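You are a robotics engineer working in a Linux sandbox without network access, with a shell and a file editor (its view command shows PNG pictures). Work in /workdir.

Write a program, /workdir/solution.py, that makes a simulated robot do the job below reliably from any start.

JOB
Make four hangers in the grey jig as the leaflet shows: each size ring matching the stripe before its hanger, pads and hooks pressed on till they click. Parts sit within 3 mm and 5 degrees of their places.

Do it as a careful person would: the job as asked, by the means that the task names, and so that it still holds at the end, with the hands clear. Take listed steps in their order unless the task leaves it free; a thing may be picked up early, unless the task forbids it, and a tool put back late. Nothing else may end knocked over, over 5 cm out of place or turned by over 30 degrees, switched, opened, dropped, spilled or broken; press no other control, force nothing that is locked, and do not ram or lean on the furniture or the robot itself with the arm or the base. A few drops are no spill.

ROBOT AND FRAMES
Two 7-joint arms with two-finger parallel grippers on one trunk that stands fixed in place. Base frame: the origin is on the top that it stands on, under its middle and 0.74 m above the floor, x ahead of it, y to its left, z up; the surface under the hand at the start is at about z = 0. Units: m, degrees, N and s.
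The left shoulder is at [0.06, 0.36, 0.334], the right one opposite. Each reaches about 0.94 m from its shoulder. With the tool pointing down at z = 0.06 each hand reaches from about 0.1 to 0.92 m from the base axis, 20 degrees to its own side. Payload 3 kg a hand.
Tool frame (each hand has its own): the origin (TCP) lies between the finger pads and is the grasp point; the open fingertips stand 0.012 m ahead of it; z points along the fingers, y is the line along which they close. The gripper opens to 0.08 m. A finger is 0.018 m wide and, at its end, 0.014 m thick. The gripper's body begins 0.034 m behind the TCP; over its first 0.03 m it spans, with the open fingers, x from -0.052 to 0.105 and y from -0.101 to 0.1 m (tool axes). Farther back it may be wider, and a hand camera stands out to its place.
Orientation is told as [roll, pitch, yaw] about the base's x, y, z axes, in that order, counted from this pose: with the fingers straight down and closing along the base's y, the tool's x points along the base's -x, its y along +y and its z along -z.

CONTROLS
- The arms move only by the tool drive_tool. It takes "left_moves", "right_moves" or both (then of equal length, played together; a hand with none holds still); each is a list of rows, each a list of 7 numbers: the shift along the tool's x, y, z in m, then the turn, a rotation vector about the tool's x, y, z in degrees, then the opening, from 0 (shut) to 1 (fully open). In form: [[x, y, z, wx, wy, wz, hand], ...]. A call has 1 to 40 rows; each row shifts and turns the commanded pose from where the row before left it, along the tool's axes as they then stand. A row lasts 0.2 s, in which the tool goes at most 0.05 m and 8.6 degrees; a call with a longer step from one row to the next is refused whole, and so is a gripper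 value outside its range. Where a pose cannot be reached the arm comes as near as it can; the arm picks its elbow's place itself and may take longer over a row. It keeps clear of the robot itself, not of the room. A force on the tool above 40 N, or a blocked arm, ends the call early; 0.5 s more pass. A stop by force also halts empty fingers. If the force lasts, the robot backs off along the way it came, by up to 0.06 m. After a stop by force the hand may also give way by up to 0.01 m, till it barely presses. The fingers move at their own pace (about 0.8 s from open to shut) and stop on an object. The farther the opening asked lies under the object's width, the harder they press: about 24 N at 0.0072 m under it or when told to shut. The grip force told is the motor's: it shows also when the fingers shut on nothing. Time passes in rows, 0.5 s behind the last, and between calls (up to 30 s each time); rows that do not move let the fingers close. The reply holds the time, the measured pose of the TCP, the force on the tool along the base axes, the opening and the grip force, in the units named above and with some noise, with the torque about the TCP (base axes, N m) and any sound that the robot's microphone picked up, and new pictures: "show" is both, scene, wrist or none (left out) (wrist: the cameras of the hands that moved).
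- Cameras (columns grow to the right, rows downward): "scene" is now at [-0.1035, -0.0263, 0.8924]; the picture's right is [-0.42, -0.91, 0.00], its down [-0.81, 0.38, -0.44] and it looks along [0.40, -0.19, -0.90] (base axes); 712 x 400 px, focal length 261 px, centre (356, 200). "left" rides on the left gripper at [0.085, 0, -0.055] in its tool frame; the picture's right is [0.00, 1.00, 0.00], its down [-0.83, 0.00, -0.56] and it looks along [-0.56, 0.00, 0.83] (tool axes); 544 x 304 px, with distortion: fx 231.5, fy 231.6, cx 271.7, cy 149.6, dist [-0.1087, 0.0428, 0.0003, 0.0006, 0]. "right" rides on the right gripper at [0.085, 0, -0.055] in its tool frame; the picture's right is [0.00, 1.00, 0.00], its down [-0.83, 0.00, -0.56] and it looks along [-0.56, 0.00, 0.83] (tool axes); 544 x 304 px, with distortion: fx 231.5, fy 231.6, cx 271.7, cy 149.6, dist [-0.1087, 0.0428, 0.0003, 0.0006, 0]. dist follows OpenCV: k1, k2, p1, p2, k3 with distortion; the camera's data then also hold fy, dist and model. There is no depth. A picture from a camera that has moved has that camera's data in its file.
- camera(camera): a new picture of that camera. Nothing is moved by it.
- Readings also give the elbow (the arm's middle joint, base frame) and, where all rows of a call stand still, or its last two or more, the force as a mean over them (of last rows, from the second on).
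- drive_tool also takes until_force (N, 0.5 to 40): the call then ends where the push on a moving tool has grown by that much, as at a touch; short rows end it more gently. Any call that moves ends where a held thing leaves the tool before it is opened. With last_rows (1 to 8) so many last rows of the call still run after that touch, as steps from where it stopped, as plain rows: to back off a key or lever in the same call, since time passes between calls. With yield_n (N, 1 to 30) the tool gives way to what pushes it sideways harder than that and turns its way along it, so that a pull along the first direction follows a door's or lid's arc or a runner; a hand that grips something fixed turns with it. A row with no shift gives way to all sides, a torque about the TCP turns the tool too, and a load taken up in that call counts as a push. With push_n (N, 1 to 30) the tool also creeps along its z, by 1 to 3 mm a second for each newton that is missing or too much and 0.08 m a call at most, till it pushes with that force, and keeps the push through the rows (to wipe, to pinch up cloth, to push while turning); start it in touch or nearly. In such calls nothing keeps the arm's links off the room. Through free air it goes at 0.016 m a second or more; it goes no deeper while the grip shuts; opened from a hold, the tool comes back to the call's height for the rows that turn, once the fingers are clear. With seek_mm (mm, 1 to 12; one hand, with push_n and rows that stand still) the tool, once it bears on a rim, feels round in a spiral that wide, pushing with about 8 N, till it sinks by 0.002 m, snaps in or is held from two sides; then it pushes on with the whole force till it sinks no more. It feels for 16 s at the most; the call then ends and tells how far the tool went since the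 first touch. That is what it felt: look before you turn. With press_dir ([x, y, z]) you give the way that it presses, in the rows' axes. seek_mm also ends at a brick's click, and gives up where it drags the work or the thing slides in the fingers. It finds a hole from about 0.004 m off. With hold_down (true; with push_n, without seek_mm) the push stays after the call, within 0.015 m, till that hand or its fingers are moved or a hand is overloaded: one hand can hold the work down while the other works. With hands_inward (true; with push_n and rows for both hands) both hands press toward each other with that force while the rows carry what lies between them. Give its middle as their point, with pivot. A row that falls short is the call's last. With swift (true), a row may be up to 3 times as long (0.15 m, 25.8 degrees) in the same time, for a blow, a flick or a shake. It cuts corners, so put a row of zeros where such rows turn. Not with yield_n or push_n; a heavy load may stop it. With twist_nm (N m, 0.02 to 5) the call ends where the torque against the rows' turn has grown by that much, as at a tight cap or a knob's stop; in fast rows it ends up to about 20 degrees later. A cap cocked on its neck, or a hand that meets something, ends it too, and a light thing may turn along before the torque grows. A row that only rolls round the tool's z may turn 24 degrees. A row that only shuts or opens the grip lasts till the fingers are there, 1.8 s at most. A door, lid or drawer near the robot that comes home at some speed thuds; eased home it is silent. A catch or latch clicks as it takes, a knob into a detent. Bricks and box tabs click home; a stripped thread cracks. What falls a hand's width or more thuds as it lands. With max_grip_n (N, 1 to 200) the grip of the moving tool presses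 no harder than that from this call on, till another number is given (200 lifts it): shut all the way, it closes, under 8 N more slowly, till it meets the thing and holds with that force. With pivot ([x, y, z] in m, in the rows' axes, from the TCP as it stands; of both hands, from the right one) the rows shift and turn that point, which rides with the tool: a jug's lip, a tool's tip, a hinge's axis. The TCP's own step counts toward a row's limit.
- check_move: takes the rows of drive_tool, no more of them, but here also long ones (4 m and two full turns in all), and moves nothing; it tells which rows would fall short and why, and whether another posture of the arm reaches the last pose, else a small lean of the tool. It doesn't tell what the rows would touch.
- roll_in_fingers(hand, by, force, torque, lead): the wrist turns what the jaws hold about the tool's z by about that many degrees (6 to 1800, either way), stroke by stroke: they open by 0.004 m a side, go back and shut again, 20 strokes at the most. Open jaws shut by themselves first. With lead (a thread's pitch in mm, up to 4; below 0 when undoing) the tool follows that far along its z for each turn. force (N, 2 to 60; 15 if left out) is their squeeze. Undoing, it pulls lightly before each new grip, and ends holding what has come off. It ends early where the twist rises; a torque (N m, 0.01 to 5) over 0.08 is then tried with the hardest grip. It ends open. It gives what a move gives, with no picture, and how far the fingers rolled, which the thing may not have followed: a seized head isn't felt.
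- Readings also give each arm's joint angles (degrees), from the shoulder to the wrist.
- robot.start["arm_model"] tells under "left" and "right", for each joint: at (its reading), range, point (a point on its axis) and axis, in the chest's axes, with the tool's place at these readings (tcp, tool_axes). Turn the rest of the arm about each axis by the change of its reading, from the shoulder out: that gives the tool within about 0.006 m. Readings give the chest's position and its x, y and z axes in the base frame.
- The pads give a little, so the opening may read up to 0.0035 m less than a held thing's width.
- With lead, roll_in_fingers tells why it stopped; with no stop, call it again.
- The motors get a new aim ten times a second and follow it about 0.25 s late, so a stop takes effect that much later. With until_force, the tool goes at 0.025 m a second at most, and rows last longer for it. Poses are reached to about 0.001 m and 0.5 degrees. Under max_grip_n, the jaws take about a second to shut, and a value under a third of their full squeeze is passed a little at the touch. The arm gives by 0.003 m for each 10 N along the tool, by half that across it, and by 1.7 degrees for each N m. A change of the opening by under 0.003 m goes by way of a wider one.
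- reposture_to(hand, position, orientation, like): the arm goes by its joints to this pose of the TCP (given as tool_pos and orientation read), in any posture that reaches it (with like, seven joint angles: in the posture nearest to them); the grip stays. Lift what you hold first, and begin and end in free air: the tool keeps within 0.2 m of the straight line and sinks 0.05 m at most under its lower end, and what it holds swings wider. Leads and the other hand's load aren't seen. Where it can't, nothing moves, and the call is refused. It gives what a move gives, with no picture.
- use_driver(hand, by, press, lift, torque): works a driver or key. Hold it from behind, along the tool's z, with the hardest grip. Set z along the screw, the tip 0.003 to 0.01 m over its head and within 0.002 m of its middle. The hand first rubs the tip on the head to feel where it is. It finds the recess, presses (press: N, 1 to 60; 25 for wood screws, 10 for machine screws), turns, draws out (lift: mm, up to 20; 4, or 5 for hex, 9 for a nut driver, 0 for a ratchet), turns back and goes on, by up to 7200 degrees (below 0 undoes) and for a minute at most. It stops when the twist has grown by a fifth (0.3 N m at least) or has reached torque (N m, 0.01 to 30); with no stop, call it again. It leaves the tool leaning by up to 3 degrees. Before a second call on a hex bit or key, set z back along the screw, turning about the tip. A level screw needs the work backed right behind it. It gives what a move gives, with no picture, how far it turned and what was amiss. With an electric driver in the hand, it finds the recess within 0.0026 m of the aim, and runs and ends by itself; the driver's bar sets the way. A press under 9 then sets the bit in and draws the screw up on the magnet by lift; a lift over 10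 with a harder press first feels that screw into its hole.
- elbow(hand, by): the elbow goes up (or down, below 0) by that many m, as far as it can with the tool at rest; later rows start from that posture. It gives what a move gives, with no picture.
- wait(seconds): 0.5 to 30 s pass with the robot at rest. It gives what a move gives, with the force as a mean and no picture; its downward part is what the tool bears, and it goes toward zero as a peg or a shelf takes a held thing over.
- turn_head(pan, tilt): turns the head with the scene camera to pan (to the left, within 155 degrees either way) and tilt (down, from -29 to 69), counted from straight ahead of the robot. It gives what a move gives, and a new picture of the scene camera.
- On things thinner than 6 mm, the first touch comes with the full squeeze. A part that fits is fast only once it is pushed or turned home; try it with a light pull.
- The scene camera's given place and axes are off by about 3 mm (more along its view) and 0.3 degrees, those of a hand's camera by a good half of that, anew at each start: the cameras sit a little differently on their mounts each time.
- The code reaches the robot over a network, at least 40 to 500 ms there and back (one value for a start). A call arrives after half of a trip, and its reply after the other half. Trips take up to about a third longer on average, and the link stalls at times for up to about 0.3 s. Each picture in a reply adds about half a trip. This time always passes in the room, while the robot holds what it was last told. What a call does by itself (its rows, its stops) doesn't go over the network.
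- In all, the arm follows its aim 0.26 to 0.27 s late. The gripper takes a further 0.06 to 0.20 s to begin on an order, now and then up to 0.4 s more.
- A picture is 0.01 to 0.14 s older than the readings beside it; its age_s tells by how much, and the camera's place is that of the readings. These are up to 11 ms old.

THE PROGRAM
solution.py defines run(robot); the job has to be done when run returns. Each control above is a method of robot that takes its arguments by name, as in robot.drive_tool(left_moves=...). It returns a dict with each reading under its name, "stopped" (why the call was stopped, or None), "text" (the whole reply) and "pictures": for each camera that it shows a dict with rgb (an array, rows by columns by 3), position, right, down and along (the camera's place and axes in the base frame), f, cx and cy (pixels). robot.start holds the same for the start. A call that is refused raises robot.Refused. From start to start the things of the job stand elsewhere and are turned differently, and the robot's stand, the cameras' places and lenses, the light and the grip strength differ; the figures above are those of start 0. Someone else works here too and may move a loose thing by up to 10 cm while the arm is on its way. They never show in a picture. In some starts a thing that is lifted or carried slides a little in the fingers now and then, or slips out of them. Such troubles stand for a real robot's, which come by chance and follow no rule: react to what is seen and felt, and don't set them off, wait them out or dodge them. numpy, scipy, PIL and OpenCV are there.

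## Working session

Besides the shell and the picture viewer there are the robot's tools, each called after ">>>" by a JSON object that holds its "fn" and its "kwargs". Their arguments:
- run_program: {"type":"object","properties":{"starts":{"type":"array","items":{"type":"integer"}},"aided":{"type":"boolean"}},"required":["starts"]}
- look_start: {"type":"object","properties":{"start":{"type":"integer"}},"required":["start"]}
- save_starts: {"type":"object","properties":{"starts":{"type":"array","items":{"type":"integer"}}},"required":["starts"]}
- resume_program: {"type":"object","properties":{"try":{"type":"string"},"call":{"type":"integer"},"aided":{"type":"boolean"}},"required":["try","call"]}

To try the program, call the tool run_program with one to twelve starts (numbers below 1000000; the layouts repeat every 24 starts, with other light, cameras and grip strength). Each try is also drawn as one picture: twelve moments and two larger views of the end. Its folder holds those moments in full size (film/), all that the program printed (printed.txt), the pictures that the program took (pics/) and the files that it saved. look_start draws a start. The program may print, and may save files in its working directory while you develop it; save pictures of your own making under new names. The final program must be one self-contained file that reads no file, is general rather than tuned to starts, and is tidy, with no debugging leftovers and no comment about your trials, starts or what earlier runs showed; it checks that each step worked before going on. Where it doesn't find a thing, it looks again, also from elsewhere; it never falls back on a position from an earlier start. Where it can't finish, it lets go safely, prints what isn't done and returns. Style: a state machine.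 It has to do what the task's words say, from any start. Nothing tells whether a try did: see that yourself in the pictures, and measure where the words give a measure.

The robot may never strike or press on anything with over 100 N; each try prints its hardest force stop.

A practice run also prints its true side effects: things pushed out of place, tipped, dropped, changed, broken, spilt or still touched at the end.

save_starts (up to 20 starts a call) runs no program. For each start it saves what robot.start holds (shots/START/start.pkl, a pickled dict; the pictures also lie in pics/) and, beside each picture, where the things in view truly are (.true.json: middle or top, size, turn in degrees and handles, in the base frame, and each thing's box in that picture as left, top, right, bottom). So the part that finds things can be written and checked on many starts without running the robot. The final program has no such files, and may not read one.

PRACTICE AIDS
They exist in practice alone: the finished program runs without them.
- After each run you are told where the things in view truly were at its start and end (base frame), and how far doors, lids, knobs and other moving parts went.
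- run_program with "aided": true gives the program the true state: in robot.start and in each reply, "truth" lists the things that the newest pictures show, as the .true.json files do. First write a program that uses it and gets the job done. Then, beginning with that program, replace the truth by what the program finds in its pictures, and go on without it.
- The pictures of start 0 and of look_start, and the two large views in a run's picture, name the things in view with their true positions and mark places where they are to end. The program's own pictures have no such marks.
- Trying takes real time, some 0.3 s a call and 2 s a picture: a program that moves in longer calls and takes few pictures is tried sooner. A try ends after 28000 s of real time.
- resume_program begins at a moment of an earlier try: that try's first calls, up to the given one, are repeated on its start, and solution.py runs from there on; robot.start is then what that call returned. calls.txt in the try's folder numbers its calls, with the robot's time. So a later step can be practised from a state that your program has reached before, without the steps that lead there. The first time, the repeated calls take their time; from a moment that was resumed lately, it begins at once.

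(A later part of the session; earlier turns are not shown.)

```bash
cd /workdir && cat src/m_arm.py src/f_world.py
```

```text
# -------------------------------------------------------------------------------------------------------- arms

FULL_OPENING = 0.08
TRAVEL_GAP = 0.012
HINDMOST = -0.15
PARKED = np.array([-35.0, -62, 0, 150, 0, 96, 0])


class Trouble(Exception):
    """A step that did not go as planned."""


def sweep(start, goal):
    """The postures of a move by the joints, at small steps."""
    return np.linspace(start, goal, int(abs(goal - start).max() / 2.5) + 2)


class Arm:
    """One arm with its gripper and camera: it plans its own postures and paths and carries them out."""

    def __init__(self, robot, side, kinematics, world):
        self.robot, self.side, self.kinematics, self.world = robot, side, kinematics, world
        self.lens = Lens()
        self.other = None
        self.held = self.hold = self.held_width = None
        self.opening = FULL_OPENING
        self.way_back, self.barred, self.clicks = [], [], 0
        self.read(robot.start)

    def read(self, reply):
        axes = Rotation.from_euler("xyz", reply[f"{self.side}_orientation"], degrees=True).as_matrix() @ DOWN
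        self.tool = pose(reply[f"{self.side}_tool_pos"], axes)
        self.joints = np.array(reply[f"{self.side}_joint angles"], float)
        self.width, self.force = reply[f"{self.side}_width"], reply[f"{self.side}_wrist_force"]
        self.clicks += "snap" in reply.get("heard", "")
        return reply

    def look(self):
        """Takes a picture. The camera's pose tells the tool's more exactly than the readings do."""
        view = View(self.robot.camera(camera=self.side)["pictures"][self.side], self.lens)
        self.tool = view.told @ inverse(CAMERA_MOUNT)
        view.blockers.append(hand_at(self.tool, self.width, with_palm=False))
        return view

    # Planning.

    def within(self, world):
        """A stand-in for this arm, to plan with in a changed world."""
        arm = copy.copy(self)
        arm.world = world
        return arm

    def ball_table(self, part, hold):
        if part is None:
            return BALLS
        balls = PART_BALLS[part.kind]
        return np.vstack([BALLS, np.column_stack([np.full(len(balls), 7), to_world(hold, balls[:, :3]), balls[:, 3]])])

    def gaps(self, postures, which, part=None, hold=None, beside=None):
        """The room that each posture leaves, with a part in the hand and the other arm in a given posture."""
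        balls = self.kinematics.balls(postures, self.ball_table(part, hold))
        other = self.other.kinematics.balls(PARKED if beside is None else beside)
        return np.minimum.reduce([self.world.gaps(balls[:, which], part), ball_gap(balls, other) - 2 * SELF_ROOM,
                                  ball_gap(balls[:, UPPER_BALLS], balls[:, OUTER_BALLS]) - 1.5 * SELF_ROOM,
                                  ball_gap(balls[:, FOREARM_BALLS], balls[:, HAND_BALLS]) + TRAVEL_GAP,
                                  balls[:, HAND_BALLS, 0].min(1) - HINDMOST])

    def strain(self, postures):
        """A cost that grows near the joints' limits, with a low elbow, a twisted arm and a wrist bent backward."""
        limits = (12 / np.maximum(self.kinematics.slack(postures), 0.1)).sum(-1)
        bent_back = np.maximum(-postures[..., 5], 0) / 8
        return limits + bent_back + ((postures[..., [1, 2, 4]] / (70, 55, 80)) ** (2, 4, 2)).sum(-1)

    def is_barred(self, posture):
        return any(abs(posture - barred).max() < 12 for barred in self.barred)

    def way_out(self, frames, near, part=None, hold=None):
        """The cost of straight moves out and back through tool frames, and the posture at the last, which is in free air."""
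        postures = self.kinematics.postures(frames[0])
        costs = self.strain(postures) + abs(postures - near).max(1) / 120
        order = np.argsort(costs)[:60:2]
        if not len(order):
            return np.inf, None
        for index in order[self.gaps(postures[order], LINK_BALLS, part, hold) > TRAVEL_GAP][:12:3]:
            out = self.kinematics.follow(postures[index], frames[1:])
            if (out is None or not self.kinematics.is_plain(out).all() or self.is_barred(out[-1])
                    or self.gaps(out, LINK_BALLS, part, hold).min() < TRAVEL_GAP
                    or self.gaps(out[-1], MOVING_BALLS, part, hold)[0] < TRAVEL_GAP + 0.002):
                continue
            back = self.kinematics.follow(out[-1], frames[-2::-1])
            if back is not None and self.gaps(back, LINK_BALLS, part, hold).min() > 0.8 * TRAVEL_GAP:
                path = np.vstack([out, back])
                haste = abs(np.diff(path, axis=0)).max() / 6
                return costs[index] + self.strain(path).max() - self.strain(path[0]) + haste, out[-1]
        return np.inf, None

    def is_clear(self, path, over_table=False):
        """Whether a path leaves room to travel. It may begin with less, and may have to keep the hand above the table."""
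        places = self.kinematics.frames(path)[:, 7, :3, 3]
        if over_table:
            overhang = self.world.overhang(places)
            if overhang.max() > max(overhang[0], overhang[-1], -0.04) + 0.005:
                return False
        gaps = self.gaps(path, MOVING_BALLS, self.held, self.hold, self.other.joints)
        return (gaps >= np.minimum(TRAVEL_GAP, gaps[0] - 0.002 + 0.1 * norm(places - places[0]))).all()

    def is_roomy(self, posture):
        return (self.kinematics.is_plain(posture)
                and self.gaps(posture, MOVING_BALLS, self.held, self.hold, self.other.joints)[0] > TRAVEL_GAP + 0.002)

    def waypoints(self, goal):
        """Postures above both ends of a journey, above its middle, and drawn in toward the shoulder."""
        ends = [self.joints, goal]
        tools = [self.kinematics.tool(end) for end in ends]
        halfway = self.kinematics.tool(np.mean(ends, 0))
        middle = pose((tools[0][:3, 3] + tools[1][:3, 3]) / 2, halfway[:3, :3])
        starts = list(zip(ends, tools)) + [(np.mean(ends, 0), middle), (np.mean(ends, 0), halfway)]
        paths = [self.kinematics.follow(joints, [shifted(tool, by)]) for joints, tool in starts
                 for by in (0.05 * Z, 0.12 * Z, 0.05 * (Z - X), 0.12 * (Z - X), -0.1 * X, -0.2 * X)]
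        found = [path[-1] for path in paths if path is not None]
        found += [np.r_[end[0] + end[2], PARKED[1:6], last] for end in ends for last in (end[6], 0)] + [PARKED]
        return [joints for joints in found if self.strain(joints) < 10 and self.is_roomy(joints)]

    def detour(self, goal):
        """Postures along a winding way, found by growing random trails from both ends of a journey till two meet."""
        random = np.random.default_rng(0)
        trails, others = [[self.joints]], [[goal]]
        for _ in range(1200):
            trails, others = others, trails
            trail = trails[random.integers(len(trails))]
            nearest = min(others, key=lambda other: norm(other[-1] - trail[-1]))
            step = trail[-1] + random.random() ** 2 * (nearest[-1] - trail[-1]) + random.normal(0, random.uniform(4, 20), 7)
            if self.is_roomy(step) and self.is_clear(sweep(trail[-1], step)):
                trails.append(trail + [step])
                if self.is_clear(sweep(nearest[-1], step)):
                    return trails[-1][1:] + nearest[1:]
        return []

    def route(self, goal, over_table=False, winding=False):
        """The shortest list of postures that leads to a goal through free air, or None."""
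        if self.is_clear(sweep(self.joints, goal), over_table):
            return [goal]
        nodes = np.array([self.joints, goal] + self.waypoints(goal) + (self.detour(goal) if winding else []))
        effort = 50 + abs(nodes[:, None] - nodes).max(2) + 0.2 * abs(nodes[:, None] - nodes).sum(2)
        queue, reached = [(0, 0, [0])], set()
        while queue:
            _, spent, trail = heapq.heappop(queue)
            last = trail[-1]
            if last in reached or len(trail) > 1 and not self.is_clear(sweep(*nodes[trail[-2:]]), over_table):
                continue
            if last == 1:
                return list(nodes[trail[1:]])
            reached.add(last)
            for node in set(range(len(nodes))) - reached:
                total = spent + effort[last, node]
                heapq.heappush(queue, (total + effort[node, 1] * (node != 1), total, trail + [node]))
        return None

    # Moving.

    def bar(self, posture, why):
        """Keeps later plans away from a posture that turned out to be of no use."""
        self.barred.append(posture)
        return Trouble(f"the {self.side} arm {why}")

    def travel(self, goal):
        """Goes to a posture through free air. A held part stays above the table where that is possible.

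        A leg that the robot does not take is halved. As a leg may end in another posture than was asked for,
        each is checked from where the arm really is. The journey ends early if a held part slips.
        """
        legs = [goal] * (abs(goal - self.joints).max() > 0.3).item()
        for count in range(40):
            if not legs or self.grip_has_changed:
                return
            if count == 0 or not self.is_clear(sweep(self.joints, legs[0])):
                legs = (self.held and self.route(goal, over_table=True)) or self.route(goal) or self.route(goal, winding=True)
            if not legs:
                break
            short = abs(legs[0] - self.joints).max() < 25
            if (short or self.is_direct(legs[0])) and self.swing(legs[0]) or short and self.slide(legs[0]):
                legs.pop(0)
            elif short:
                break
            else:
                legs.insert(0, (self.joints + legs[0]) / 2)
        raise self.bar(goal, "has no free path")

    def is_direct(self, goal):
        """Whether a move by the joints keeps the tool near the straight line, and does not tip a held part about."""
        tools = self.kinematics.frames(np.linspace(self.joints, goal, 20))[:, 7]
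        places, ups = tools[:, :3, 3], tools[:, 2, :3]
        return (norm(places - np.linspace(places[0], places[-1], 20)).max() < 0.17
                and places[:, 2].min() > places[[0, -1], 2].min() - 0.04
                and not (self.held and norm(ups - np.linspace(ups[0], ups[-1], 20)).max() > 0.15))

    def swing(self, goal):
        """A move by the joints. Returns whether the robot took it."""
        tool = self.kinematics.tool(goal)
        angles = Rotation.from_matrix(tool[:3, :3] @ DOWN).as_euler("xyz", degrees=True)
        try:
            reply = self.read(self.robot.reposture_to(hand=self.side, position=tool[:3, 3].tolist(),
                                                      orientation=angles.tolist(), like=goal.tolist()))
        except self.robot.Refused:
            return False
        if reply["stopped"]:
            raise Trouble(reply["stopped"])
        return True

    def slide(self, goal):
        """A straight move in place of a short one by the joints. Returns whether it could be made."""
        frames = [self.kinematics.tool(goal)]
        path = self.kinematics.follow(self.joints, frames)
        possible = path is not None and self.is_clear(path) and self.can_glide(frames)
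        if possible:
            self.glide(frames)
        return possible

    def park(self):
        if abs(self.joints - PARKED).max() > 5:
            self.travel(PARKED)

    def rows(self, frames, steps):
        rows, here = [], self.tool
        for frame, step in zip(frames, np.broadcast_to(steps, len(frames))):
            shift, rotation = frame[:3, 3] - here[:3, 3], spin_of(inverse(here) @ frame)
            count = min(int(max(norm(shift) / step, np.degrees(norm(rotation)) / 8)) + 1, 40 // len(frames))
            for k in range(count):
                axes = here[:3, :3] @ spin(rotation * k / count)
                rows.append([*(shift @ axes / count), *(np.degrees(rotation) / count), self.opening / FULL_OPENING])
            here = frame
        return np.array(rows).tolist()

    def drive(self, rows, **options):
        try:
            return self.read(self.robot.drive_tool(**{f"{self.side}_moves": rows}, **options))
        except self.robot.Refused as refusal:
            raise Trouble(f"a move of the {self.side} hand was refused: {refusal}") from refusal

    def can_glide(self, frames):
        return "every row is in reach" in self.robot.check_move(**{f"{self.side}_moves": self.rows(frames, 0.03)})

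    def glide(self, frames, step=0.03):
        """Straight moves through free air."""
        reply = self.drive(self.rows(frames, step))
        if reply["stopped"] or norm(self.tool[:3, 3] - frames[-1][:3, 3]) > 0.015:
            raise Trouble(reply["stopped"] or f"the {self.side} hand fell short")

    def withdraw(self):
        """Goes back out to free air the way that the hand came in."""
        frames, self.way_back = [frame for frame in self.way_back if frame[2, 3] > self.tool[2, 3] + MM], []
        if frames:
            self.glide(frames, 0.02)

    def feel(self, frames, force, steps=0.005):
        """Slow straight moves that end at a touch. Returns whether the hand got all the way."""
        self.drive(self.rows(frames, steps), until_force=force)
        return norm(self.tool[:3, 3] - frames[-1][:3, 3]) < 0.003

    def ease_to(self, frame):
        """A slow straight move, slower still at its end. A thing that it touches is given more room from then on."""
        for force in (4, 3):
            gap = frame[:3, 3] - self.tool[:3, 3]
            if self.feel([shifted(frame, -unit(gap) * min(norm(gap), 0.004)), frame], force, (force * 0.0012, 0.0015)):
                return
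        if norm(self.tool[:3, 3] - frame[:3, 3]) > 0.005:
            min(self.world.things(self.held), key=hand_at(self.tool, self.width).gap).margin += MM
            raise Trouble(f"the {self.side} hand met something")

    def stay(self, count=1, **options):
        return self.drive([[0, 0, 0, 0, 0, 0, self.opening / FULL_OPENING]] * count, **options)

    def set_fingers(self, opening, force=200):
        self.opening = min(opening, FULL_OPENING)
        self.stay(max_grip_n=force)

    def load(self):
        """The weight on the hand; a high one is measured again over some time."""
        if self.force[2] < -1.5:
            self.read(self.robot.wait(seconds=1))
        return -self.force[2]

    def take(self, part, hold):
        self.held, self.hold, self.held_width = part, hold, self.width

    def let_go(self, opening):
        self.set_fingers(opening)
        self.held = None

    def put_down(self):
        """Lowers the held part where it is till it touches, and lets it go."""
        part, self.way_back = self.held, self.way_back or [self.tool]
        self.feel([shifted(self.tool, -replace(part, frame=self.tool @ self.hold).bottom * Z)], 2, 0.003)
        part.frame = self.tool @ self.hold
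        self.let_go(self.width + 0.01)
        self.withdraw()

    @property
    def grip_has_changed(self):
        return self.held is not None and abs(self.width - self.held_width) > 0.0025

    def aim(self, target, distance, unlike=(), yaws=range(0, 360, 30), pitches=(0, 17, 34, 55), hidden_by=()):
        """The cost and posture of the best view of a target from another side than the given views."""
        best = (np.inf, None)
        options = []
        marks = target + 0.008 * np.vstack([X, -X, Y, -Y, Z])
        for yaw, pitch in itertools.product(yaws, pitches):
            tool = pose(target, tool_axes(yaw, pitch)) @ pose(-to_world(CAMERA_MOUNT, distance * Z))
            eye = (tool @ CAMERA_MOUNT)[:3, 3]
            apart = min([angle_between(eye - target, view.eye - target) for view in unlike], default=90)
            hidden = np.any([thing.hides(eye, marks) for thing in hidden_by], axis=0).mean()
            cost = max(0, 45 - apart) / 5 + 20 * hidden + max(0, 30 - angle_between(eye - target, Z)) / 20
            options.append((cost, norm(spin_of(inverse(self.tool) @ tool)), tool))
        for cost, turning, tool in sorted(options, key=lambda option: option[0] + option[1] / 3):
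            if cost + turning / 3 + 2 > best[0]:
                break
            effort, posture = self.way_out([tool], self.joints)
            best = min(best, (cost + effort, posture), key=lambda option: option[0])
        return best

    def view(self, target, distances, **wishes):
        """Takes a picture of a target from a good place, if there is one: a list of one view or none."""
        for _ in range(3):
            best = (np.inf, None)
            for distance in distances:
                if best[0] > 8:
                    best = min(best, self.aim(target, distance, **wishes), key=lambda option: option[0])
            if best[1] is None:
                break
            with suppress(Trouble):
                self.travel(best[1])
                return [self.look()]
        return []


# ------------------------------------------------------------------------------------------ the model of the room

KIT = {("body", ""): 4, ("pad", ""): 8, ("hook", ""): 4, **{("ring", colour): 1 for colour in HUES}}


class World:
    """All that the robot has to keep clear of."""

    def __init__(self, shoulders):
        self.mounts = [Thing("post", POST, pose(), 0.003)]
        self.mounts += [Thing("column", COLUMN, pose((x, y, 0))) for x, y, _ in shoulders]
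        self.keep_outs = [Thing("keep-out", KEEP_OUT, pose((x, y, 0)), 0) for x, y, _ in shoulders]
        self.table = Thing("table", TABLE, pose(), 0.001)
        self.jig = None
        self.room, self.boards, self.parts, self.reserved = [], [], [], []

    def set_jig(self, frame):
        self.jig = Thing("jig", JIG, frame, 0.001)
        self.room = [Thing("leaflet", LEAFLET, frame, 0.008), Thing("boxes", BOXES, frame, 0.0015),
                     Thing("clothes", CLOTHES, frame, 0.003)]
        self.room += [Thing("wall", shape, frame, 0.01) for shape in (WALLS, SHELF, RAIL)]

    @property
    def supports(self):
        return [self.table] + self.boards + ([self.jig] if self.jig else [])

    @property
    def guards(self):
        return [Thing("guard", COLUMN_GUARD, column.frame, 0.001) for column in self.keep_outs]

    @property
    def loose_parts(self):
        return [part for part in self.parts if not part.fitted]

    def missing(self, name):
        """How many such parts of the kit have not been found."""
        return KIT[name] - sum(part.name == name for part in self.parts)

    def without(self, *parts):
        world = copy.copy(self)
        world.parts = [part for part in self.parts if part not in parts]
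        return world

    def things(self, *left_out):
        return [thing for thing in self.mounts + self.supports + self.room + self.parts if thing not in left_out]

    def near(self, point, reach, *left_out):
        distances = {thing: thing.distance(point) for thing in self.things(*left_out)}
        return sorted((thing for thing in distances if distances[thing] < reach), key=distances.get)

    def screens(self, point, *left_out):
        """The things that may hide a place from a camera."""
        return [thing for thing in self.near(point, 0.16, *left_out)
                if thing.kind not in ("table", "wall", "clothes", "leaflet")]

    def gaps(self, balls, *left_out):
        """For each row of balls, the least gap to a thing."""
        flat = balls.reshape(-1, 4)
        gaps = np.full(len(flat), 0.05)
        for thing in self.things(*left_out):
            local = to_local(thing.frame, flat[:, :3])
            radii = flat[:, 3] + SELF_ROOM * (thing.kind == "column")
            close = (abs(local - thing.shape.middle) - thing.shape.half).max(1) - radii < gaps
            if close.any():
                gaps[close] = np.minimum(gaps[close], thing.shape.distance(local[close]) - radii[close])
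        return gaps.reshape(balls.shape[:-1]).min(-1)

    def overhang(self, points, far_side=True):
        """How far points lie outside the free part of the table top; negative within it."""
        flat = to_local(self.jig.frame, points)[..., :2]
        return np.maximum(TABLE_SPAN[0] - flat, flat - TABLE_SPAN[1] - (not far_side, 0)).max(-1)

    def off_columns(self, point):
        """The level shift to a point from the axis of the nearer arm's column."""
        return min(((point - column.frame[:3, 3]) * (X + Y) for column in self.keep_outs), key=norm)

    def floor(self, points):
        """The heights of the supports under points."""
        above, below = 100 * Z, points * (1, 1, 0)
        return 100 * (1 - np.min([thing.shape.entry(to_local(thing.frame, above), to_local(thing.frame, below))[0]
                                  for thing in self.supports], axis=0))

    def has_room_for(self, part):
        """Whether a part that is set down so is wholly on one level of the table and apart from other things."""
        points = to_world(part.frame, part.shape.points[::5])
        return (self.overhang(points).max() < -0.02 and np.ptp(self.floor(points)) < MM
                and all(part.gap(thing) > 0.008 for thing in self.near(part.middle, 0.16, *self.supports)))

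    def free_spots(self, part):
        """Level places with the most room round them, not far from a part and off the way that is reserved for another."""
        xs, ys = (np.arange(low + 0.07, high - 0.07, 0.02) for low, high in TABLE_SPAN.T)
        spots = to_world(self.jig.frame, [(x, y, 0) for x in xs for y in ys])
        spots[:, 2] = self.floor(spots)
        level = spots[:, 2] < 0.01
        for offset in lathe([(14, 0), (28, 0), (min(part.shape.radius / MM + 12, 50), 0)], 10):
            level &= abs(self.floor(spots + offset) - spots[:, 2]) < MM
        spots = spots[level]
        rooms = [thing.distance(spots + 0.015 * Z) / (0.13 if thing.top[2] > 0.035 else 0.06)
                 for thing in self.things(part, *self.supports) + self.reserved]
        rooms += [mount.distance(spots + 0.1 * Z) / 0.25 for mount in self.mounts if mount.kind == "column"]
        costs = norm(spots - part.middle) - np.minimum(np.min(rooms, axis=0), 1)
        chosen = []
        count, apart = (30, 0.05) if part.kind == "body" else (3, 0.15)
        for spot in spots[np.argsort(costs)]:
            if len(chosen) < count and all(norm(spot - other) > apart for other in chosen):
                chosen.append(spot)
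        return chosen
```

```bash
cd /workdir && cat src/n_plan.py
```

```text
# ------------------------------------------------------------------------------------------------ grasp planning

PITCHES = (0, -12, 12, -24, 24, -31, -33, -35, 35, 44, 52, 57, 60)
STEEPEST = 56
CARRY_HEIGHT, LEAD_IN = 0.085, 0.035
EASY_APPROACH, DEAREST = 1.7, 40
TIP_ROOM = 0.0022

# So near to an arm's column a hand can hardly get at a part, and so far from it with ease.
CORNERED, ROOMY = 0.137, 0.18
RUN_UP, BODY_TIP = 0.005, np.array([0.13, 0, 0.004])
FULL_REACHES, SHORT_REACHES = (0.022, 0.014, 0.01, 0.007), (0.005, 0.004, 0.003, 0.002)

# The turns (degrees) that a part may have in its seat, each with its cost.
TURNS_IN_SEAT = {"body": {0: 0, 180: 3}, "pad": {0: 0, 180: 0}, "ring": dict.fromkeys(range(0, 360, 30), 0), "hook": {0: 0}}


@dataclass(eq=False)
class Seat:
    """The place of one part, in the jig or on a body there."""
    label: str
    name: tuple
    frame: np.ndarray
    part: Thing = None


@dataclass(eq=False)
class Stroke:
    """A push on a small part with the side of a body's end: the body's frames at its end, at its start and above that."""
    cost: float
    part: Thing
    frames: list


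@dataclass
class Grasp:
    """The frames of tool and part, the point gripped and the part's width there. A rough grasp may turn the part."""
    cost: float
    tool: np.ndarray
    frame: np.ndarray
    point: np.ndarray
    width: float
    rough: bool

    @property
    def hold(self):
        return inverse(self.tool) @ self.frame

    @property
    def slant(self):
        return angle_between(-self.tool[:3, 2], self.frame[:3, 2])


@dataclass
class Approach:
    """Tool frames from a contact out to free air, the opening of the empty hand, and the posture at the outer end."""
    cost: float
    frames: list
    opening: float
    posture: np.ndarray
    seat: Seat = None
    stroke: Stroke = None


def grips(part):
    """Where a part can be gripped, in its own frame: cost, point, closing line, width, and whether only roughly."""
    level_lines = [turn(Z, heading(part.frame[:, 0]) + angle)[:, 0] @ part.frame[:3, :3] for angle in range(0, 180, 10)]
    diameters = list(unit(np.cross(Z, level_lines))) if abs(part.tilt - 90) > 30 else []
    if abs(part.tilt - 90) < 85:
        diameters += [turn(Z, angle) @ unit(np.cross(Z, part.frame[2, :3])) for angle in (0, -10, 10)]
    found = {"body": [(0, 55, Y, 12), (3, 76, X, 8)],
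             "pad": [(0, 11, Y, 20.6), (1, 11, X, 40), (2, 9, Z, 18)],
             "ring": [(0, 6, line, 22) for line in diameters] + [(2, 6, Z, 12)],
             "hook": [(0, 61, Y, 5.4), (1, 67, Y, 5.4)] + [(2, 12, line, 15.6) for line in diameters]}[part.kind]
    for cost, height, line, width in found:
        yield cost, height * MM * Z, line, width * MM, False
    if part.kind == "body":
        for side in (-1, 1):
            yield 4, np.array([side * 0.05, 0, 0.0336]), Y, 0.012, False
            yield 5, np.array([side * 0.05, 0, 0.0336]), turn(Y, side * 26.4) @ Z, 0.0283, False
    else:
        for point, reach in [(part.shape.middle + 0.003 * part.frame[2, :3], 0.05)] + (
                [((0.063 if part.tilt < 60 else 0.05) * Z, 0.026)] * (part.kind == "hook")):
            between = part.shape.points[norm(part.shape.points - point) < reach]
            for line in level_lines:
                width = 2 * abs((between - point) @ line).max()
                yield 3 + width / 0.01, point, line, width, True


def grasps(part):
    """Ways to take a part, the best first. The fingertips stay above its foot, both as it lies and when set upright."""
    found = []
    corners = to_world(part.frame, part.shape.corners)
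    sides_up = [part.frame] + [part.frame @ pose(2 * part.shape.middle, turn(X, 180))] * (part.kind == "ring")
    for (cost, point, line, width, rough), side in itertools.product(grips(part), (1, -1)):
        point, line = to_world(part.frame, point), side * part.frame[:3, :3] @ line
        if abs(line[2]) > 0.7:
            continue
        ahead = unit(np.cross(line, -Z))
        straight = np.column_stack([ahead, line, np.cross(ahead, line)])
        inward = -part.frame[:3, 2] @ straight
        for pitch in PITCHES + (np.degrees(np.arctan(inward[0] / (inward[2] + 1e-9))),) * (2 < part.tilt < 178):
            axes = straight @ turn(Y, pitch)
            frame = min(sides_up, key=lambda option: option[:3, 2] @ axes[:, 2])
            lean, slant = angle_between(-axes[:, 2], Z), angle_between(-axes[:, 2], frame[:3, 2])
            place = point.copy()
            for up in [Z] + [frame[:3, 2]] * (slant < STEEPEST and not rough):
                tips = place @ up + (FINGERTIP @ axes.T @ up).min()
                place += up * max(0, (corners @ up).min() + TIP_ROOM - tips)
            if lean < STEEPEST + 5 * rough:
                wobbly = width < 0.006 and slant < 10
                price = cost + wobbly + (lean / 40) ** 2 + (min(slant, STEEPEST) / 35) ** 2 + max(slant - STEEPEST, 0) / 100
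                found.append(Grasp(price, pose(place, axes), frame, point, width, rough))
    return sorted(found, key=lambda grasp: grasp.cost)


def eased(grasp, part, things):
    """The grasp, shifted as little as gives the hand room, with the part's width still between the pads; or None."""
    ahead = unit(grasp.tool[:3, 0] * (1, 1, 0))
    shifts = np.array([aside * ahead + lift * Z for aside in range(-20, 21, 2) for lift in (0, 2, 4.5, 7, 8.5)]) * MM
    across, _, deep = to_local(grasp.tool, grasp.point - shifts).T
    costs = norm(shifts) / 0.005 + 400 * (np.maximum(deep - 0.009, 0) + np.maximum(abs(across) - 0.006, 0))
    usable = (abs(across) < 0.0085) & (deep < 0.0115)
    if grasp.rough:
        across, sideways, deep = to_local(grasp.tool, to_world(part.frame, part.shape.points) - shifts[:, None]).T
        between = sideways * ((abs(across) < 0.0075) & (abs(deep - 0.002) < 0.0085))
        usable = np.minimum(between.max(0), -between.min(0)) > grasp.width * (0.4 if part.kind == "ring" else 0.42)
    points = to_world(grasp.tool, hand_at(grasp.tool, grasp.width + 0.005).shape.corners)
    for thing in things:
        if usable.any():
            usable[usable] = thing.distance(points + shifts[usable, None]).min(1) > thing.margin
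    while usable.any():
        index = np.where(usable, costs, np.inf).argmin()
        hand = hand_at(shifted(grasp.tool, shifts[index]), grasp.width + 0.005)
        lack = next((lack for lack in (thing.margin - hand.gap(thing) for thing in things) if lack > 0), None)
        if lack is None:
            return replace(grasp, cost=grasp.cost + costs[index], tool=hand.frame)
        usable &= norm(shifts - shifts[index]) > 2 * lack
    return None


def stops_along(mover, frames, step=0.012):
    """A thing that rides on the tool, at small steps along the tool's way, each with the length gone so far."""
    stops, gone = [], 0
    for a, b in zip(frames, frames[1:]):
        length = norm((b - a)[:3, 3]) + 0.1 * norm(spin_of(inverse(a) @ b))
        stops += [(gone + share * length, replace(mover, frame=blend(a, b, share) @ inverse(frames[0]) @ mover.frame))
                  for share in np.linspace(0, 1, int(length / step) + 2)]
        gone += length
    return stops


def passes(mover, frames, things, touching=False):
    """Whether a thing that rides on the tool keeps clear of others. One that starts in touch must only come no nearer."""
    stops = stops_along(mover, frames)
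    for thing in things:
        least, safe_till = None, -1
        for gone, moved in stops:
            if gone > safe_till:
                gap = moved.gap(thing)
                if least is None:
                    least = min(gap - 1.5 * MM, thing.margin) if touching else thing.margin
                if gap < least:
                    return False
                safe_till = gone + 0.7 * (gap - least)
    return True


def hover_above(arm, world, part, there, hold, frame, way, height):
    """The lowest tool frame above another from which the hand can travel, with the part or leaving it there."""
    balls = arm.ball_table(part, hold)[HAND_BALLS]
    lowest = max(height - replace(part, frame=frame @ hold).bottom, 0.005)
    for rise in (0, 0.015, 0.035, 0.06, 0.09, 0.12):
        hover = shifted(frame, (lowest + rise) * way / way[2])
        centres = to_world(hover, balls[:, 1:4])
        beside_part = (there.distance(centres) - balls[:, 4])[:len(BALLS[HAND_BALLS])]
        if min(world.gaps(np.column_stack([centres, balls[:, 4]]), part), beside_part.min()) > TRAVEL_GAP + 0.004:
            return hover
    return None


def ways_out(tool):
    """Ways to leave a contact: a tool frame just off it, a direction from there, and the height to take the part to.

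    A leaning tool may be set more upright on the way and stay low, which eases a wrist that is bent far back.
    """
    up, back = unit(Z - tool[:3, 1] * tool[2, 1]), -tool[:3, 2]
    yield shifted(tool, LEAD_IN * up), Z, CARRY_HEIGHT
    if angle_between(up, back) > 5:
        for then in (Z, back + Z, back):
            yield shifted(tool, LEAD_IN * back), then, CARRY_HEIGHT
        for height in (CARRY_HEIGHT, 0):
            yield pose(tool[:3, 3] + LEAD_IN * back, turn(unit(np.cross(back, up)), 12) @ tool[:3, :3]), back, height


def approach(arm, world, part, grasp, tool, near, seat=None):
    """A way between free air and a tool frame, both for the empty hand and for the hand with the part; or None."""
    there = replace(part, frame=tool @ grasp.hold, margin=MM)
    things = world.near(tool[:3, 3], 0.2, part) + world.guards
    bounds = things + world.keep_outs + [there]
    if not (len(arm.kinematics.postures(tool)) and passes(hand_at(tool, grasp.width + 0.005), [tool, tool], bounds)):
        return None
    for first, *onward in [(shifted(tool, LEAD_IN * seat.frame[:3, 2]), Z, CARRY_HEIGHT)] if seat else ways_out(tool):
        frames = [tool, first, hover_above(arm, world, part, there, grasp.hold, first, *onward)]
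        if frames[2] is None or not passes(there, frames, [t for t in things if not (seat and t.gap(there) < MM)], True):
            continue
        effort, posture = arm.within(world).way_out(frames, near, part, grasp.hold)
        for cost, play in ((0, 0.008), (0.7, 0.0045), (1, 0.019), (2, 0.0025)) if posture is not None else ():
            opening = grasp.width + 2 * play
            if opening < FULL_OPENING and passes(hand_at(tool, opening), frames, bounds):
                return Approach(cost + effort / 3, frames, opening, posture, seat)
    return None


def stroke_approach(arm, world, body, grasp, stroke, near):
    """A way from the end of a stroke back to its start and out to free air; or None."""
    frames = [frame @ inverse(grasp.hold) for frame in stroke.frames]
    things = world.near(stroke.part.middle, 0.45, body, stroke.part)
    hand = hand_at(frames[0], grasp.width)
    if not (passes(hand, frames, world.keep_outs) and len(arm.kinematics.postures(frames[0]))):
        return None
    outward = unit(world.off_columns(stroke.part.middle))
    frames.append(hover_above(arm, world, body, stroke.part, grasp.hold, frames[-1], Z + outward, CARRY_HEIGHT))
    if not (frames[-1] is not None and passes(hand, frames, things + world.keep_outs)
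            and passes(replace(body, frame=stroke.frames[-1]), frames[-2:], things)):
        return None
    effort, posture = arm.within(world).way_out(frames, near, body, grasp.hold)
    return None if posture is None else Approach(effort / 3, frames, grasp.width, posture, stroke=stroke)


def slides_out(world, part):
    """For each direction in which a part can slide clear of an arm's column and of all else: a cost, it and a length."""
    things = world.near(part.middle, 0.2, part, world.table)
    first_gaps = np.array([part.gap(thing) for thing in things])
    for way in (turn(Z, yaw)[:, 0] for yaw in range(0, 360, 10)):
        stops = []
        for length in np.arange(0.005, 0.15, 0.005):
            moved = replace(part, frame=shifted(part.frame, length * way))
            gaps, away = np.array([moved.gap(thing) for thing in things]), norm(world.off_columns(moved.middle))
            if ((gaps < np.minimum(first_gaps - MM + 0.2 * length, 0.005)).any() or world.overhang(moved.middle) > -0.06
                    or away < norm(world.off_columns(part.middle)) - 2 * MM):
                break
            if away > CORNERED + 0.004:
                stops.append((max(ROOMY - away, 0) / 0.01 + max(0.02 - gaps.min(), 0) / 0.008 + length / 0.04, length))
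        if stops:
            yield min(stops)[0], way, min(stops)[1]


def strokes(world, body, part, reaches):
    """The strokes that slide a part out and for which a body has room. Its tip reaches so far past the part's middle."""
    things = world.guards + world.near(part.middle, 0.3, body, part)
    for (cost, way, length), end, tilt in itertools.product(slides_out(world, part), (1, -1), (2, 9, 16)):
        ahead = end * np.cross(way, Z)
        axes = np.column_stack([ahead, end * way, Z]) @ turn(Y, tilt)
        corners = body.shape.corners @ axes.T
        behind = (to_world(part.frame, part.shape.corners) @ way).min() - (corners @ way).max() - RUN_UP
        for past in reaches:
            start = pose(behind * way + ((part.middle - axes @ BODY_TIP) @ ahead + past) * ahead
                         + (0.003 - corners[:, 2].min()) * Z, axes)
            frames = [shifted(start, (length + RUN_UP) * way), start, shifted(start, (part.top[2] + 0.012) * Z - 0.01 * ahead)]
            if passes(replace(body, frame=frames[0]), frames, things):
                for yaw in (0, 180):
                    yield Stroke(cost + tilt / 12 + 0.03 / past, part, [frame @ pose(axes=turn(Z, yaw)) for frame in frames])
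                break


def stroke_goals(body, grasp, pushes):
    """Tool frames, with their cost and stroke, for a body that is held flat between the fingers, far from its pushing end."""
    tools = [(stroke.cost, stroke.frames[1] @ inverse(grasp.hold), stroke) for stroke in pushes]
    return [(cost, tool, stroke) for cost, tool, stroke in tools
            if abs(grasp.tool[:3, 1] @ body.frame[:3, 1]) > 0.99 and norm(tool[:3, 3] - stroke.part.middle) > 0.145]


def seat_goals(part, grasp, seats):
    """Tool frames, with their cost and seat, that put a held part into one of the seats."""
    possible = not grasp.rough and grasp.slant < (100 if part.kind == "body" else STEEPEST)
    return [(cost + 0.1 * rank, seat.frame @ pose(axes=turn(Z, yaw)) @ inverse(grasp.hold), seat)
            for rank, seat in enumerate(seats) for yaw, cost in TURNS_IN_SEAT[part.kind].items() if possible]


def spot_goals(part, grasp, spots):
    """Tool frames, with their cost, that set a held part down on one of the spots, as near to upright as may be."""
    found = []
    steady = not grasp.rough or part.tilt < 10
    for stance in [grasp.hold[:3, :3].T] * (grasp.slant < STEEPEST) + [tool_axes(0, pitch) for pitch in (0, -33, -36, 25, 50)]:
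        held = replace(part, frame=pose(axes=stance) @ grasp.hold)
        height = -min(held.bottom, hand_at(pose(axes=stance), grasp.width + 0.016, False).bottom - 1.2 * MM)
        fall = height + held.bottom
        if part.kind in ("pad", "ring"):
            cost = held.tilt / 20 + 3 * (held.tilt > 30)
        elif steady and held.tilt < 10 and fall < MM:
            cost = held.tilt / 4
        else:
            cost = 9 + (1 - abs(held.frame[2, 1])) * (200 if part.kind == "body" else 20)
        tools = about_z(np.radians(range(0, 360, 45))) @ pose(height * Z - held.middle * (X + Y), stance)
        found += [(cost + fall / 0.004 + 1.5 * rank / len(spots), tool, None)
                  for rank, spot in enumerate(spots) for tool in pose(spot) @ tools]
    return found


def plan_picking(arm, world, part, grasp):
    """The eased grasp and its approach, or None."""
    grasp = eased(grasp, part, world.near(grasp.point, 0.2, part) + world.keep_outs)
    picking = grasp and approach(arm, world, part, grasp, grasp.tool, arm.joints)
    return picking and (grasp, picking)


def can_take(arms, world, part):
    """Whether a hand can take a part with a firm grasp."""
    return any(plan_picking(arm, world, part, grasp) for grasp in grasps(part) if not grasp.rough for arm in arms)


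def can_take_again(arm, world, part):
    """Whether a part that is set down so can then be taken in a way that suits its seat."""
    part = settled(part, world)
    suited = [grasp for grasp in grasps(part) if grasp.slant < 46 and not grasp.rough][:2]
    return any(plan_picking(hand, world, part, grasp) for grasp in suited for hand in (arm, arm.other))


def plan_placing(arm, world, part, grasp, goals, near, limit=DEAREST):
    """The cheapest approach that brings a held part to one of the goals; or None."""
    here = arm.kinematics.tool(near)
    options = [(cost + norm(spin_of(inverse(here) @ tool)) / 5, tool, target) for cost, tool, target in goals]
    best = None
    roomy = ((cost, tool, target) for cost, tool, target in sorted(options, key=lambda option: option[0])
             if target or world.without(part).has_room_for(replace(part, frame=tool @ grasp.hold)))
    for cost, tool, target in itertools.islice(roomy, 32):
        if cost + EASY_APPROACH > limit:
            break
        placing = (stroke_approach(arm, world, part, grasp, target, near) if isinstance(target, Stroke)
                   else approach(arm, world, part, grasp, tool, near, target))
        if placing and cost + placing.cost < limit:
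            if not target and not can_take_again(arm, world.without(part), replace(part, frame=tool @ grasp.hold)):
                cost += 8
            if cost + placing.cost < limit:
                best = replace(placing, cost=cost + placing.cost)
                limit = best.cost
    return best


def plan_transfer(arms, world, part, goals_for):
    """The arm, the grasp and the two approaches that bring a part to one of its goals most easily; or None."""
    best, limit, patience = None, DEAREST, 12
    options = [(grasp.cost + min((goal[0] for goal in goals_for(grasp)), default=np.inf), grasp) for grasp in grasps(part)]
    for least, planned in sorted(options, key=lambda option: option[0]):
        for rank, arm in enumerate(arms):
            taken = patience > 0 and least + rank + 2 * EASY_APPROACH < limit and plan_picking(arm, world, part, planned)
            if taken:
                grasp, picking = taken
                spent = grasp.cost + rank + picking.cost
                placing = plan_placing(arm, world, part, grasp, goals_for(grasp), picking.posture, limit - spent)
                patience -= 1 if best else 0.3
                if placing:
                    best, limit = (arm, grasp, picking, placing), spent + placing.cost
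    return best


def in_the_way(arms, world, part, goals_for, movable, ends=2):
    """The first of some movable parts that hinders a transfer, at both of its ends or only at its start; or None.

    The room that the transfer takes up there is reserved, so that nothing else is set down in it.
    """
    _, grasp, *ways = plan_transfer(arms, world.without(*movable), part, goals_for) or (None, None)
    for margin, way in itertools.product((0.002, 0.02, 0.05), ways[:ends]):
        riders = [(hand_at(way.frames[0], way.opening), way.frames), (replace(part, frame=way.frames[0] @ grasp.hold), way.frames)]
        riders += [(way.stroke.part, way.frames[1::-1])] if way.stroke else []
        for other in sorted(movable, key=lambda other: norm(other.middle - way.frames[0][:3, 3])):
            if not all(passes(rider, frames, [replace(other, margin=margin)], rider.kind != "hand") for rider, frames in riders):
                world.reserved = [moved for rider, frames in riders for _, moved in stops_along(rider, frames, 0.04)]
                return other
    return None
```

```bash
cd /workdir && cat src/a_head.py src/c_shapes.py && cat dev/off.py && cat mk.sh build.sh dev/main.py
```

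```text
"""Makes four child's hangers in the jig: bodies, then shoulder pads, size rings and hooks.

Parts are found by fitting their shapes to the hand cameras' pictures. Grasps, postures and paths are planned
against a model of the station. A state machine (class Job, at the end) carries out and checks each step.
"""
import copy
import heapq
import itertools
from contextlib import suppress
from dataclasses import dataclass, field, replace
from functools import cached_property, lru_cache

import cv2
import numpy as np
from scipy.optimize import least_squares
from scipy.spatial import ConvexHull
from scipy.spatial.transform import Rotation

# ------------------------------------------------------------------------- the kit, the station and the hand (mm)

def mirrored(outlines):
    return [[(side * x, z) for x, z in outline] for outline in outlines for side in (-1, 1)]


BODY_OUTLINES = [[(0, 34), (30, 30), (30, 56), (14, 62), (0, 62)],
                 [(30, 30), (60, 15), (60, 42.4), (40, 52.2), (30, 56)],
                 [(60, 15), (78.5, 8), (78.5, 33), (60, 42.4)],
                 [(78.5, 8), (100, 0), (121.5, 0), (121.5, 28), (78.5, 28)],
                 [(121.5, 0), (128, 0), (130, 4), (130, 20), (126, 30), (122, 32), (121.5, 28)]]
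HOOK_WIRE = [(0, 21), (0, 27.2), (14.2, 40.8), (16.9, 48.5), (15.8, 56.1), (11.3, 62.8), (4.8, 66.5), (-2.7, 67),
             (-9.5, 64.3), (-14.7, 58.8), (-17, 51.4), (-16, 44.3)]
PAD_TOP = np.vstack([box((-20, 20), (-10.3, 10.3), (10,)), box((-20, 20), (-10, 10), (17,))])
RIB_PITCH = 6
RING_RIM = lathe([(11, 0), (11, 12), (4.6, 0), (4.6, 12)], 24).reshape(4, 24, 3)

SHAPES = {
    "body": Shape([slab(outline, 6) for outline in mirrored(BODY_OUTLINES)]
                  + [lathe([(4, 61), (4, 85), (3.4, 86)], 12)], 4),
    "pad": Shape([PAD_TOP] + [box((-20, 20), (7.3 * side, 10.3 * side), (0, 10)) for side in (-1, 1)], 2.5),
    "ring": Shape([RING_RIM[:, np.arange(k, k + 3) % 24].reshape(-1, 3) for k in range(0, 24, 2)], 2.5),
    "hook": Shape([lathe([(7.8, 0), (7.8, 17), (4, 22)], 16)] + wire(HOOK_WIRE, 2.7), 2.5),
}
PART_BALLS = {
    "body": np.array([(x, 0, 50 - 0.33 * abs(x), 24) for x in range(-120, 121, 24)] + [(0, 0, 74, 14)]) * MM,
    "pad": np.array([(-10, 0, 9, 17), (10, 0, 9, 17)]) * MM,
    "ring": np.array([(0, 0, 6, 13)]) * MM,
    "hook": np.array([(0, 0, 12, 15), (0, 0, 50, 22)]) * MM,
}

# Places on a body. A hook in its place lies in the body's plane, its tip to the left as on the leaflet.
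PAD_SEATS = [pose((x, 0, 0.018)) for x in (-0.1, 0.1)]
RING_SEAT = pose((0, 0, 0.062))
HOOK_SEAT = pose((0, 0, 0.074))
ACROSS = turn(Z, -90)

# The jig's frame lies on the table under its middle; x runs from each stripe to its slot.
SLOT_X = (np.arange(4) - 1.5) * 0.056
STRIPE_X = SLOT_X - 0.016
STRIPE_Z = 0.0124
STRIPES = Shape([box((-7, 7), (-50, 50), (-0.1, 0)) + (x, 0, STRIPE_Z) for x in STRIPE_X], 5)
JIG_SLOTS = [pose((x, 0, 0.012), ACROSS) for x in SLOT_X]
JIG_BLOCKS = [(-104, -90.5), (-77.5, -34.5), (-21.5, 21.5), (34.5, 77.5), (90.5, 104)]
JIG = Shape([box((-108, 108), (-140, 140), (0, 12))]
            + [box(xs, (95 * side, 131 * side), (12, 22)) for xs in JIG_BLOCKS for side in (-1, 1)]
            + [box((-104, 104), (131 * side, 139 * side), (12, 22)) for side in (-1, 1)], 8)

BOARD_TOP = 0.008
RACK_SLOTS = [pose((x, 0, BOARD_TOP), ACROSS) for x in (-0.043, 0.001, 0.045, 0.089)]
RACK_BLOCKS = [(-63, -51), (-36, -7), (8, 37), (52, 81), (96, 109)]
RACK = Shape([box((-125, 125), (-140, 140), (0, 8))]
             + [box(xs, (95 * side, 132 * side), (8, 16)) for xs in RACK_BLOCKS for side in (-1, 1)]
             + [box((-63, 109), (132 * side, 138 * side), (8, 16)) for side in (-1, 1)], 8)
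BOARD = Shape([box((-110, 110), (-140, 140), (0, 8))]
              + [lathe([(6, 8), (6, 20)], 8) + (0.068, y, 0) for y in (-0.102, -0.034, 0.034, 0.102)], 8)

# The table top and the room round it, in the jig's frame.
TABLE_SPAN = np.array([(-0.385, -0.6), (0.16, 0.6)])
TABLE = Shape([box((-900, 900), (-1300, 1300), (-200, 0))], 500)
CLUTTER = Shape([box((-385, 165), (-600, 600), (0, 90))], 500)
LEAFLET = Shape([slab([(158, 0), (307, 262), (370, 262), (370, 0)], 235)], 10)
BOXES = Shape([box((160, 365), (237 * side, 602 * side), (0, 60)) for side in (-1, 1)], 8)
CLOTHES = Shape([slab([(172, 60), (221, 125), (360, 125), (360, 60)], 172) + (0, 0.42 * side, 0) for side in (-1, 1)]
                + [box((159, 172), (237 * side, 602 * side), (56, 60)) for side in (-1, 1)], 8)
WALLS = Shape([box((360, 600), (-1300, 1300), (0, 1500)), box((-900, 600), (-1300, -1150), (0, 1500))], 500)
SHELF = Shape([slab([(115, 715), (370, 585), (370, 1300), (115, 1300)], 1300)], 500)
RAIL = Shape([box((30, 125), (615, 1300), (0, 850))], 500)

# The robot's fixed parts: the head's post, and an arm's column. Round its arms it insists on extra room.
POST = Shape([lathe([(52, 0), (52, 48), (40, 72)], 12), box((-110, 82), (-26, 26), (68, 116))]
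             + wire([(-20, 100), (-150, 950)], 32), 8)
COLUMN = Shape([np.vstack([lathe([(74, 0), (74, 25), (60, 140)], 12), box((-155, -30), (-90, 90), (0, 25))]),
                lathe([(58, 140), (58, 333)], 12)], 10)
COLUMN_GUARD = Shape([lathe([(99.2, 30), (99.2, 160)], 64)], 20)
KEEP_OUT = Shape([lathe([(106, 45), (106, 333)], 32)], 40)
SELF_ROOM = 0.024

FINGERTIP = box((-9, 9), (0,), (12,))
PALM = [np.vstack([box((-15, 15), (-98, 98), (-34,)), box((-22, 22), (-104, 104), (-48, -125))]),
        box((-31, 31), (-50, 50), (-105, -50)),
        box((-53, -31), (-20, 20), (-84, -48)),
        slab([(75, -64), (95, -51), (109, -71), (89, -85)], 14),
        slab([(30, -100), (30, -89), (82, -70), (85, -80)], 8),
        lathe([(46, -180), (46, -105)], 10)]


@lru_cache(maxsize=None)
def hand_shape(opening_mm, with_palm=True):
    half = opening_mm / 2
    fingers = []
    for side in (-1, 1):
        fingers.append(box((-9, 9), (side * half, side * (half + 14)), (-6, 12)))
        fingers.append(np.vstack([box((-9, 9), (side * (half + 8), side * (half + 14)), (-6,)),
                                  box((-11, 11), (side * (half + 8), side * (half + 27)), (-22, -34))]))
    return Shape(fingers + (PALM if with_palm else []), 6)


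def hand_at(frame, opening, with_palm=True):
    return Thing("hand", hand_shape(round(opening / MM), with_palm), frame)


# The hand camera's place and axes (right, down, along) in the tool's frame.
CAMERA_MOUNT = pose((0.0851, 0, -0.0556), np.column_stack([Y, turn(Y, -34.2) @ -X, turn(Y, -34.2) @ Z]))


from full import *
import glob,os,sys,time,re
np.set_printoptions(precision=3,suppress=True,linewidth=190)
cv2.setNumThreads(1)
class Fake:
    class Refused(Exception): pass
    def __init__(s): s.swings=[]
    def reposture_to(s,hand,position,orientation,like):
        a=s.arms[hand]; s.swings.append((a,a.joints.copy(),np.array(like),a.other.joints.copy()))
        return {'stopped':None,hand+'_tool_pos':position,hand+'_orientation':orientation,hand+'_joint angles':like,hand+'_width':a.width,hand+'_wrist_force':[0,0,0]}
def states(run): return pickle.load(open(f'/workdir/runs/{run}/states.pkl','rb'))
def job_of(data):
    r=Fake(); j=thaw(data,r); r.arms={a.side:a for a in j.arms}; j.__dict__.setdefault('swept',[]); j.world.__dict__.setdefault('reserved',[]); return j
def job_at(run,n,name=None):
    k,nm,d=[s for s in states(run) if s[0]<=n and (name is None or s[1]==name)][-1]; j=job_of(d); j.n=k; return j
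def log(run): return open(f'/workdir/runs/{run}/log.txt').read().split('\n')
def view_at(run,n,job):
    d=pickle.load(open(f'/workdir/runs/{run}/p{n:04d}.pkl','rb')); d['rgb']=cv2.imdecode(d['png'],1); c=d['cam']
    v=View(d,job.robot.arms[c].lens if c!='scene' else Lens()); v.d=d; v.side=c; v.n=n
    if c!='scene': v.tool=v.told@inverse(CAMERA_MOUNT); v.blockers.append(hand_at(v.tool,d['read'][c+'_width'],False))
    return v
def pics(run): return [int(f[-8:-4]) for f in sorted(glob.glob(f'/workdir/runs/{run}/p[0-9]*.pkl'))]
def true_of(v,kind,p,within=.03):
    T=[t for t in v.d['truth'] or [] if t['name'].endswith(kind) and norm(p-t['centre'])<within]
    return min(T,key=lambda t:norm(p-t['centre'])) if T else None
def crop(v,p,things=(),size=.11,px=240,text='',screens=()):
    c=v.project(np.array(p,float)); r=size/2*v.focus[0]/max(to_local(v.frame,p)[2],.03); s=px/(2*r)
    im=cv2.warpAffine(v.rgb[:,:,::-1],np.array([[s,0,px/2-s*c[0]],[0,s,px/2-s*c[1]]]),(px,px),flags=cv2.INTER_CUBIC)
    im=(255*(np.clip(im,0,255)/max(np.percentile(im,99),1)).clip(0,1)**.7).astype(np.uint8).copy()
    for t in things:
        e=visible_edges(v,t,[k for k in screens if k is not t])
        for q,o in zip((e.pixels-c)*s+px/2,e.outer):
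            if 0<=q[0]<px-1 and 0<=q[1]<px-1: im[int(q[1]+.5),int(q[0]+.5)]=(0,255,0) if o else (255,0,255)
    cv2.putText(im,text,(2,11),0,.38,(0,255,255)); return im
def sheet(ims,cols,out='/workdir/v/a.png'):
    ims=list(ims)
    while len(ims)%cols: ims.append(ims[0]*0)
    cv2.imwrite(out,np.vstack([np.hstack(ims[i:i+cols]) for i in range(0,len(ims),cols)]))
def runs(prefix): return sorted((os.path.basename(r) for r in glob.glob(f'/workdir/runs/{prefix}_*')),key=lambda r:int(r.split('start')[1]))
#!/bin/bash
cd /workdir; ./build.sh; cat dev/core.py dev/rec.py dev/main.py > solution.py; cp solution.py dev/full.py; python -c "import solution"
#!/bin/bash
# build.sh -> dev/core.py (library)
cd /workdir; cat src/[a-z]_*.py > dev/core.py


# ---- dev only
import io, traceback, base64, zlib
np.set_printoptions(precision=4,suppress=True,linewidth=200)
def _named(): 
    G=globals(); d={k:v for k,v in G.items() if isinstance(v,Shape)}; d.update(SHAPES); d.update({k:v for k,v in G.items() if isinstance(v,type) and k in('Thing','Seat','Grasp','Approach','World','Arm','Kinematics','Lens','Job','Shape','Stroke')}); return d
def freeze(job):
    ids={id(v):k for k,v in _named().items()}; ids[id(job.robot)]='robot'
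    class P(pickle.Pickler):
        def persistent_id(s,o): return 'view' if isinstance(o,View) else ids.get(id(o))
    b=io.BytesIO(); P(b).dump(job); return zlib.compress(b.getvalue())
def thaw(data,robot):
    N=_named(); N['robot']=robot; N['view']=None
    class U(pickle.Unpickler):
        def persistent_load(s,k): return N[k]
    return U(io.BytesIO(zlib.decompress(data))).load()
def _truth(robot,part):
    T=[t for t in getattr(robot,'truth',None) or [] if t['name'].endswith(part.kind)]
    if not T: return ''
    t=min(T,key=lambda t:norm(part.middle-t['centre'])); return f"TRUE d{((t['centre']-part.middle)*1000).round(1)} yaw{t['yaw']:.0f} tilt{t['tilt']}"
def _desc(p): return f"{p.colour}{p.kind}{p.middle.round(3)} yaw{heading(p.frame[:,0]):.0f} tilt{p.tilt:.0f} c{p.certainty:.2f}" if p else ''
STATES='find_station survey search choose inspect plan_sweep plan pick lift sweep check_jig carry insert set_down release check_sweeps replan recover final_check finish check_hold'.split()
def _wrap(name):
    f=getattr(Job,name)
    def g(self,*a,**k):
        r=self.robot
        if not hasattr(r,'note'): return f(self,*a,**k)
        if name in('insert','sweep'): r.camera(camera=self.arm.side)
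        if name=='choose' and STOP_AT and self.due_seats and self.due_seats[0].name[0]==STOP_AT:
            for p in self.world.parts:
                if norm(self.world.off_columns(p.middle))<.2: self.close_view(p,[]); print(_desc(p),_truth(r,p))
            return self.finish
        r.states.append((r.n,name,freeze(self))); c=_time.process_time()
        try: out=f(self,*a,**k)
        except Trouble as e:
            r.note('TROUBLE',name,e,_desc(self.part),self.part and _truth(r,self.part)); print(f'[{r.n}]',end=' '); raise
        ex=''
        if name in('plan','plan_sweep','replan') and out.__name__ in('pick','carry'):
            ex=f"{self.arm.side} w{self.grasp.width*1000:.0f} open{self.picking.opening*1000:.0f} rough{self.grasp.rough} lean{[round(angle_between(x.frames[0][:3,2],-Z)) for x in(self.picking,self.placing)]} -> {self.placing.seat.label if self.placing.seat else 'STAGE'} {self.goal[:3,3].round(3)}"
            if not self.placing.seat: print(f'[{r.n}] sweep {self.placing.stroke.part.kind}' if self.placing.stroke else f'[{r.n}] stage {self.part.kind} t{self.part.tilt:.0f}',end=' ')
        if name in('survey','search'): ex=f"missing {[k for k in KIT if self.world.missing(k)]}"
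        r.note(name,'>',getattr(out,'__name__',out),f'cpu{_time.process_time()-c:.1f}',_desc(self.part),_truth(r,self.part) if self.part and name in('inspect','check_hold','release','verify') else '',ex)
        if name=='choose': pickle.dump(r.states,open('states.pkl','wb'))
        return out
    g.__name__=name; setattr(Job,name,g)
for _n in STATES:
    if hasattr(Job,_n): _wrap(_n)
RESUME=None
STOP_AT=None
def run(robot):
    cv2.setNumThreads(1)
    robot=Rec(robot); robot.states=[]
    try:
        if RESUME:
            job=thaw(base64.b64decode(RESUME[1]),robot); robot.n=RESUME[2]+1
            for a in job.arms: a.read(robot.start)
            job.run(getattr(job,RESUME[0]))
        else:
            job=Job(robot); job.run(job.find_station)
    except Exception: print(traceback.format_exc()[-900:])
    pickle.dump(robot.states,open('states.pkl','wb'))
    print('calls',robot.n,'real',round(_time.time()-robot.t0),'cpu',round(_time.process_time()-robot.c0))
MOST_SETBACKS=25
_print=print
def print(*a,**k):
    if a and isinstance(a[0],str) and a[0].startswith('Setback in '): return _print(a[0][11:].replace('the ','')[:60],end=' ')
    if a and isinstance(a[0],str) and a[0].startswith('Not done'): return _print(a[0].replace(' of hanger ',''))
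    _print(*a,**k)
```

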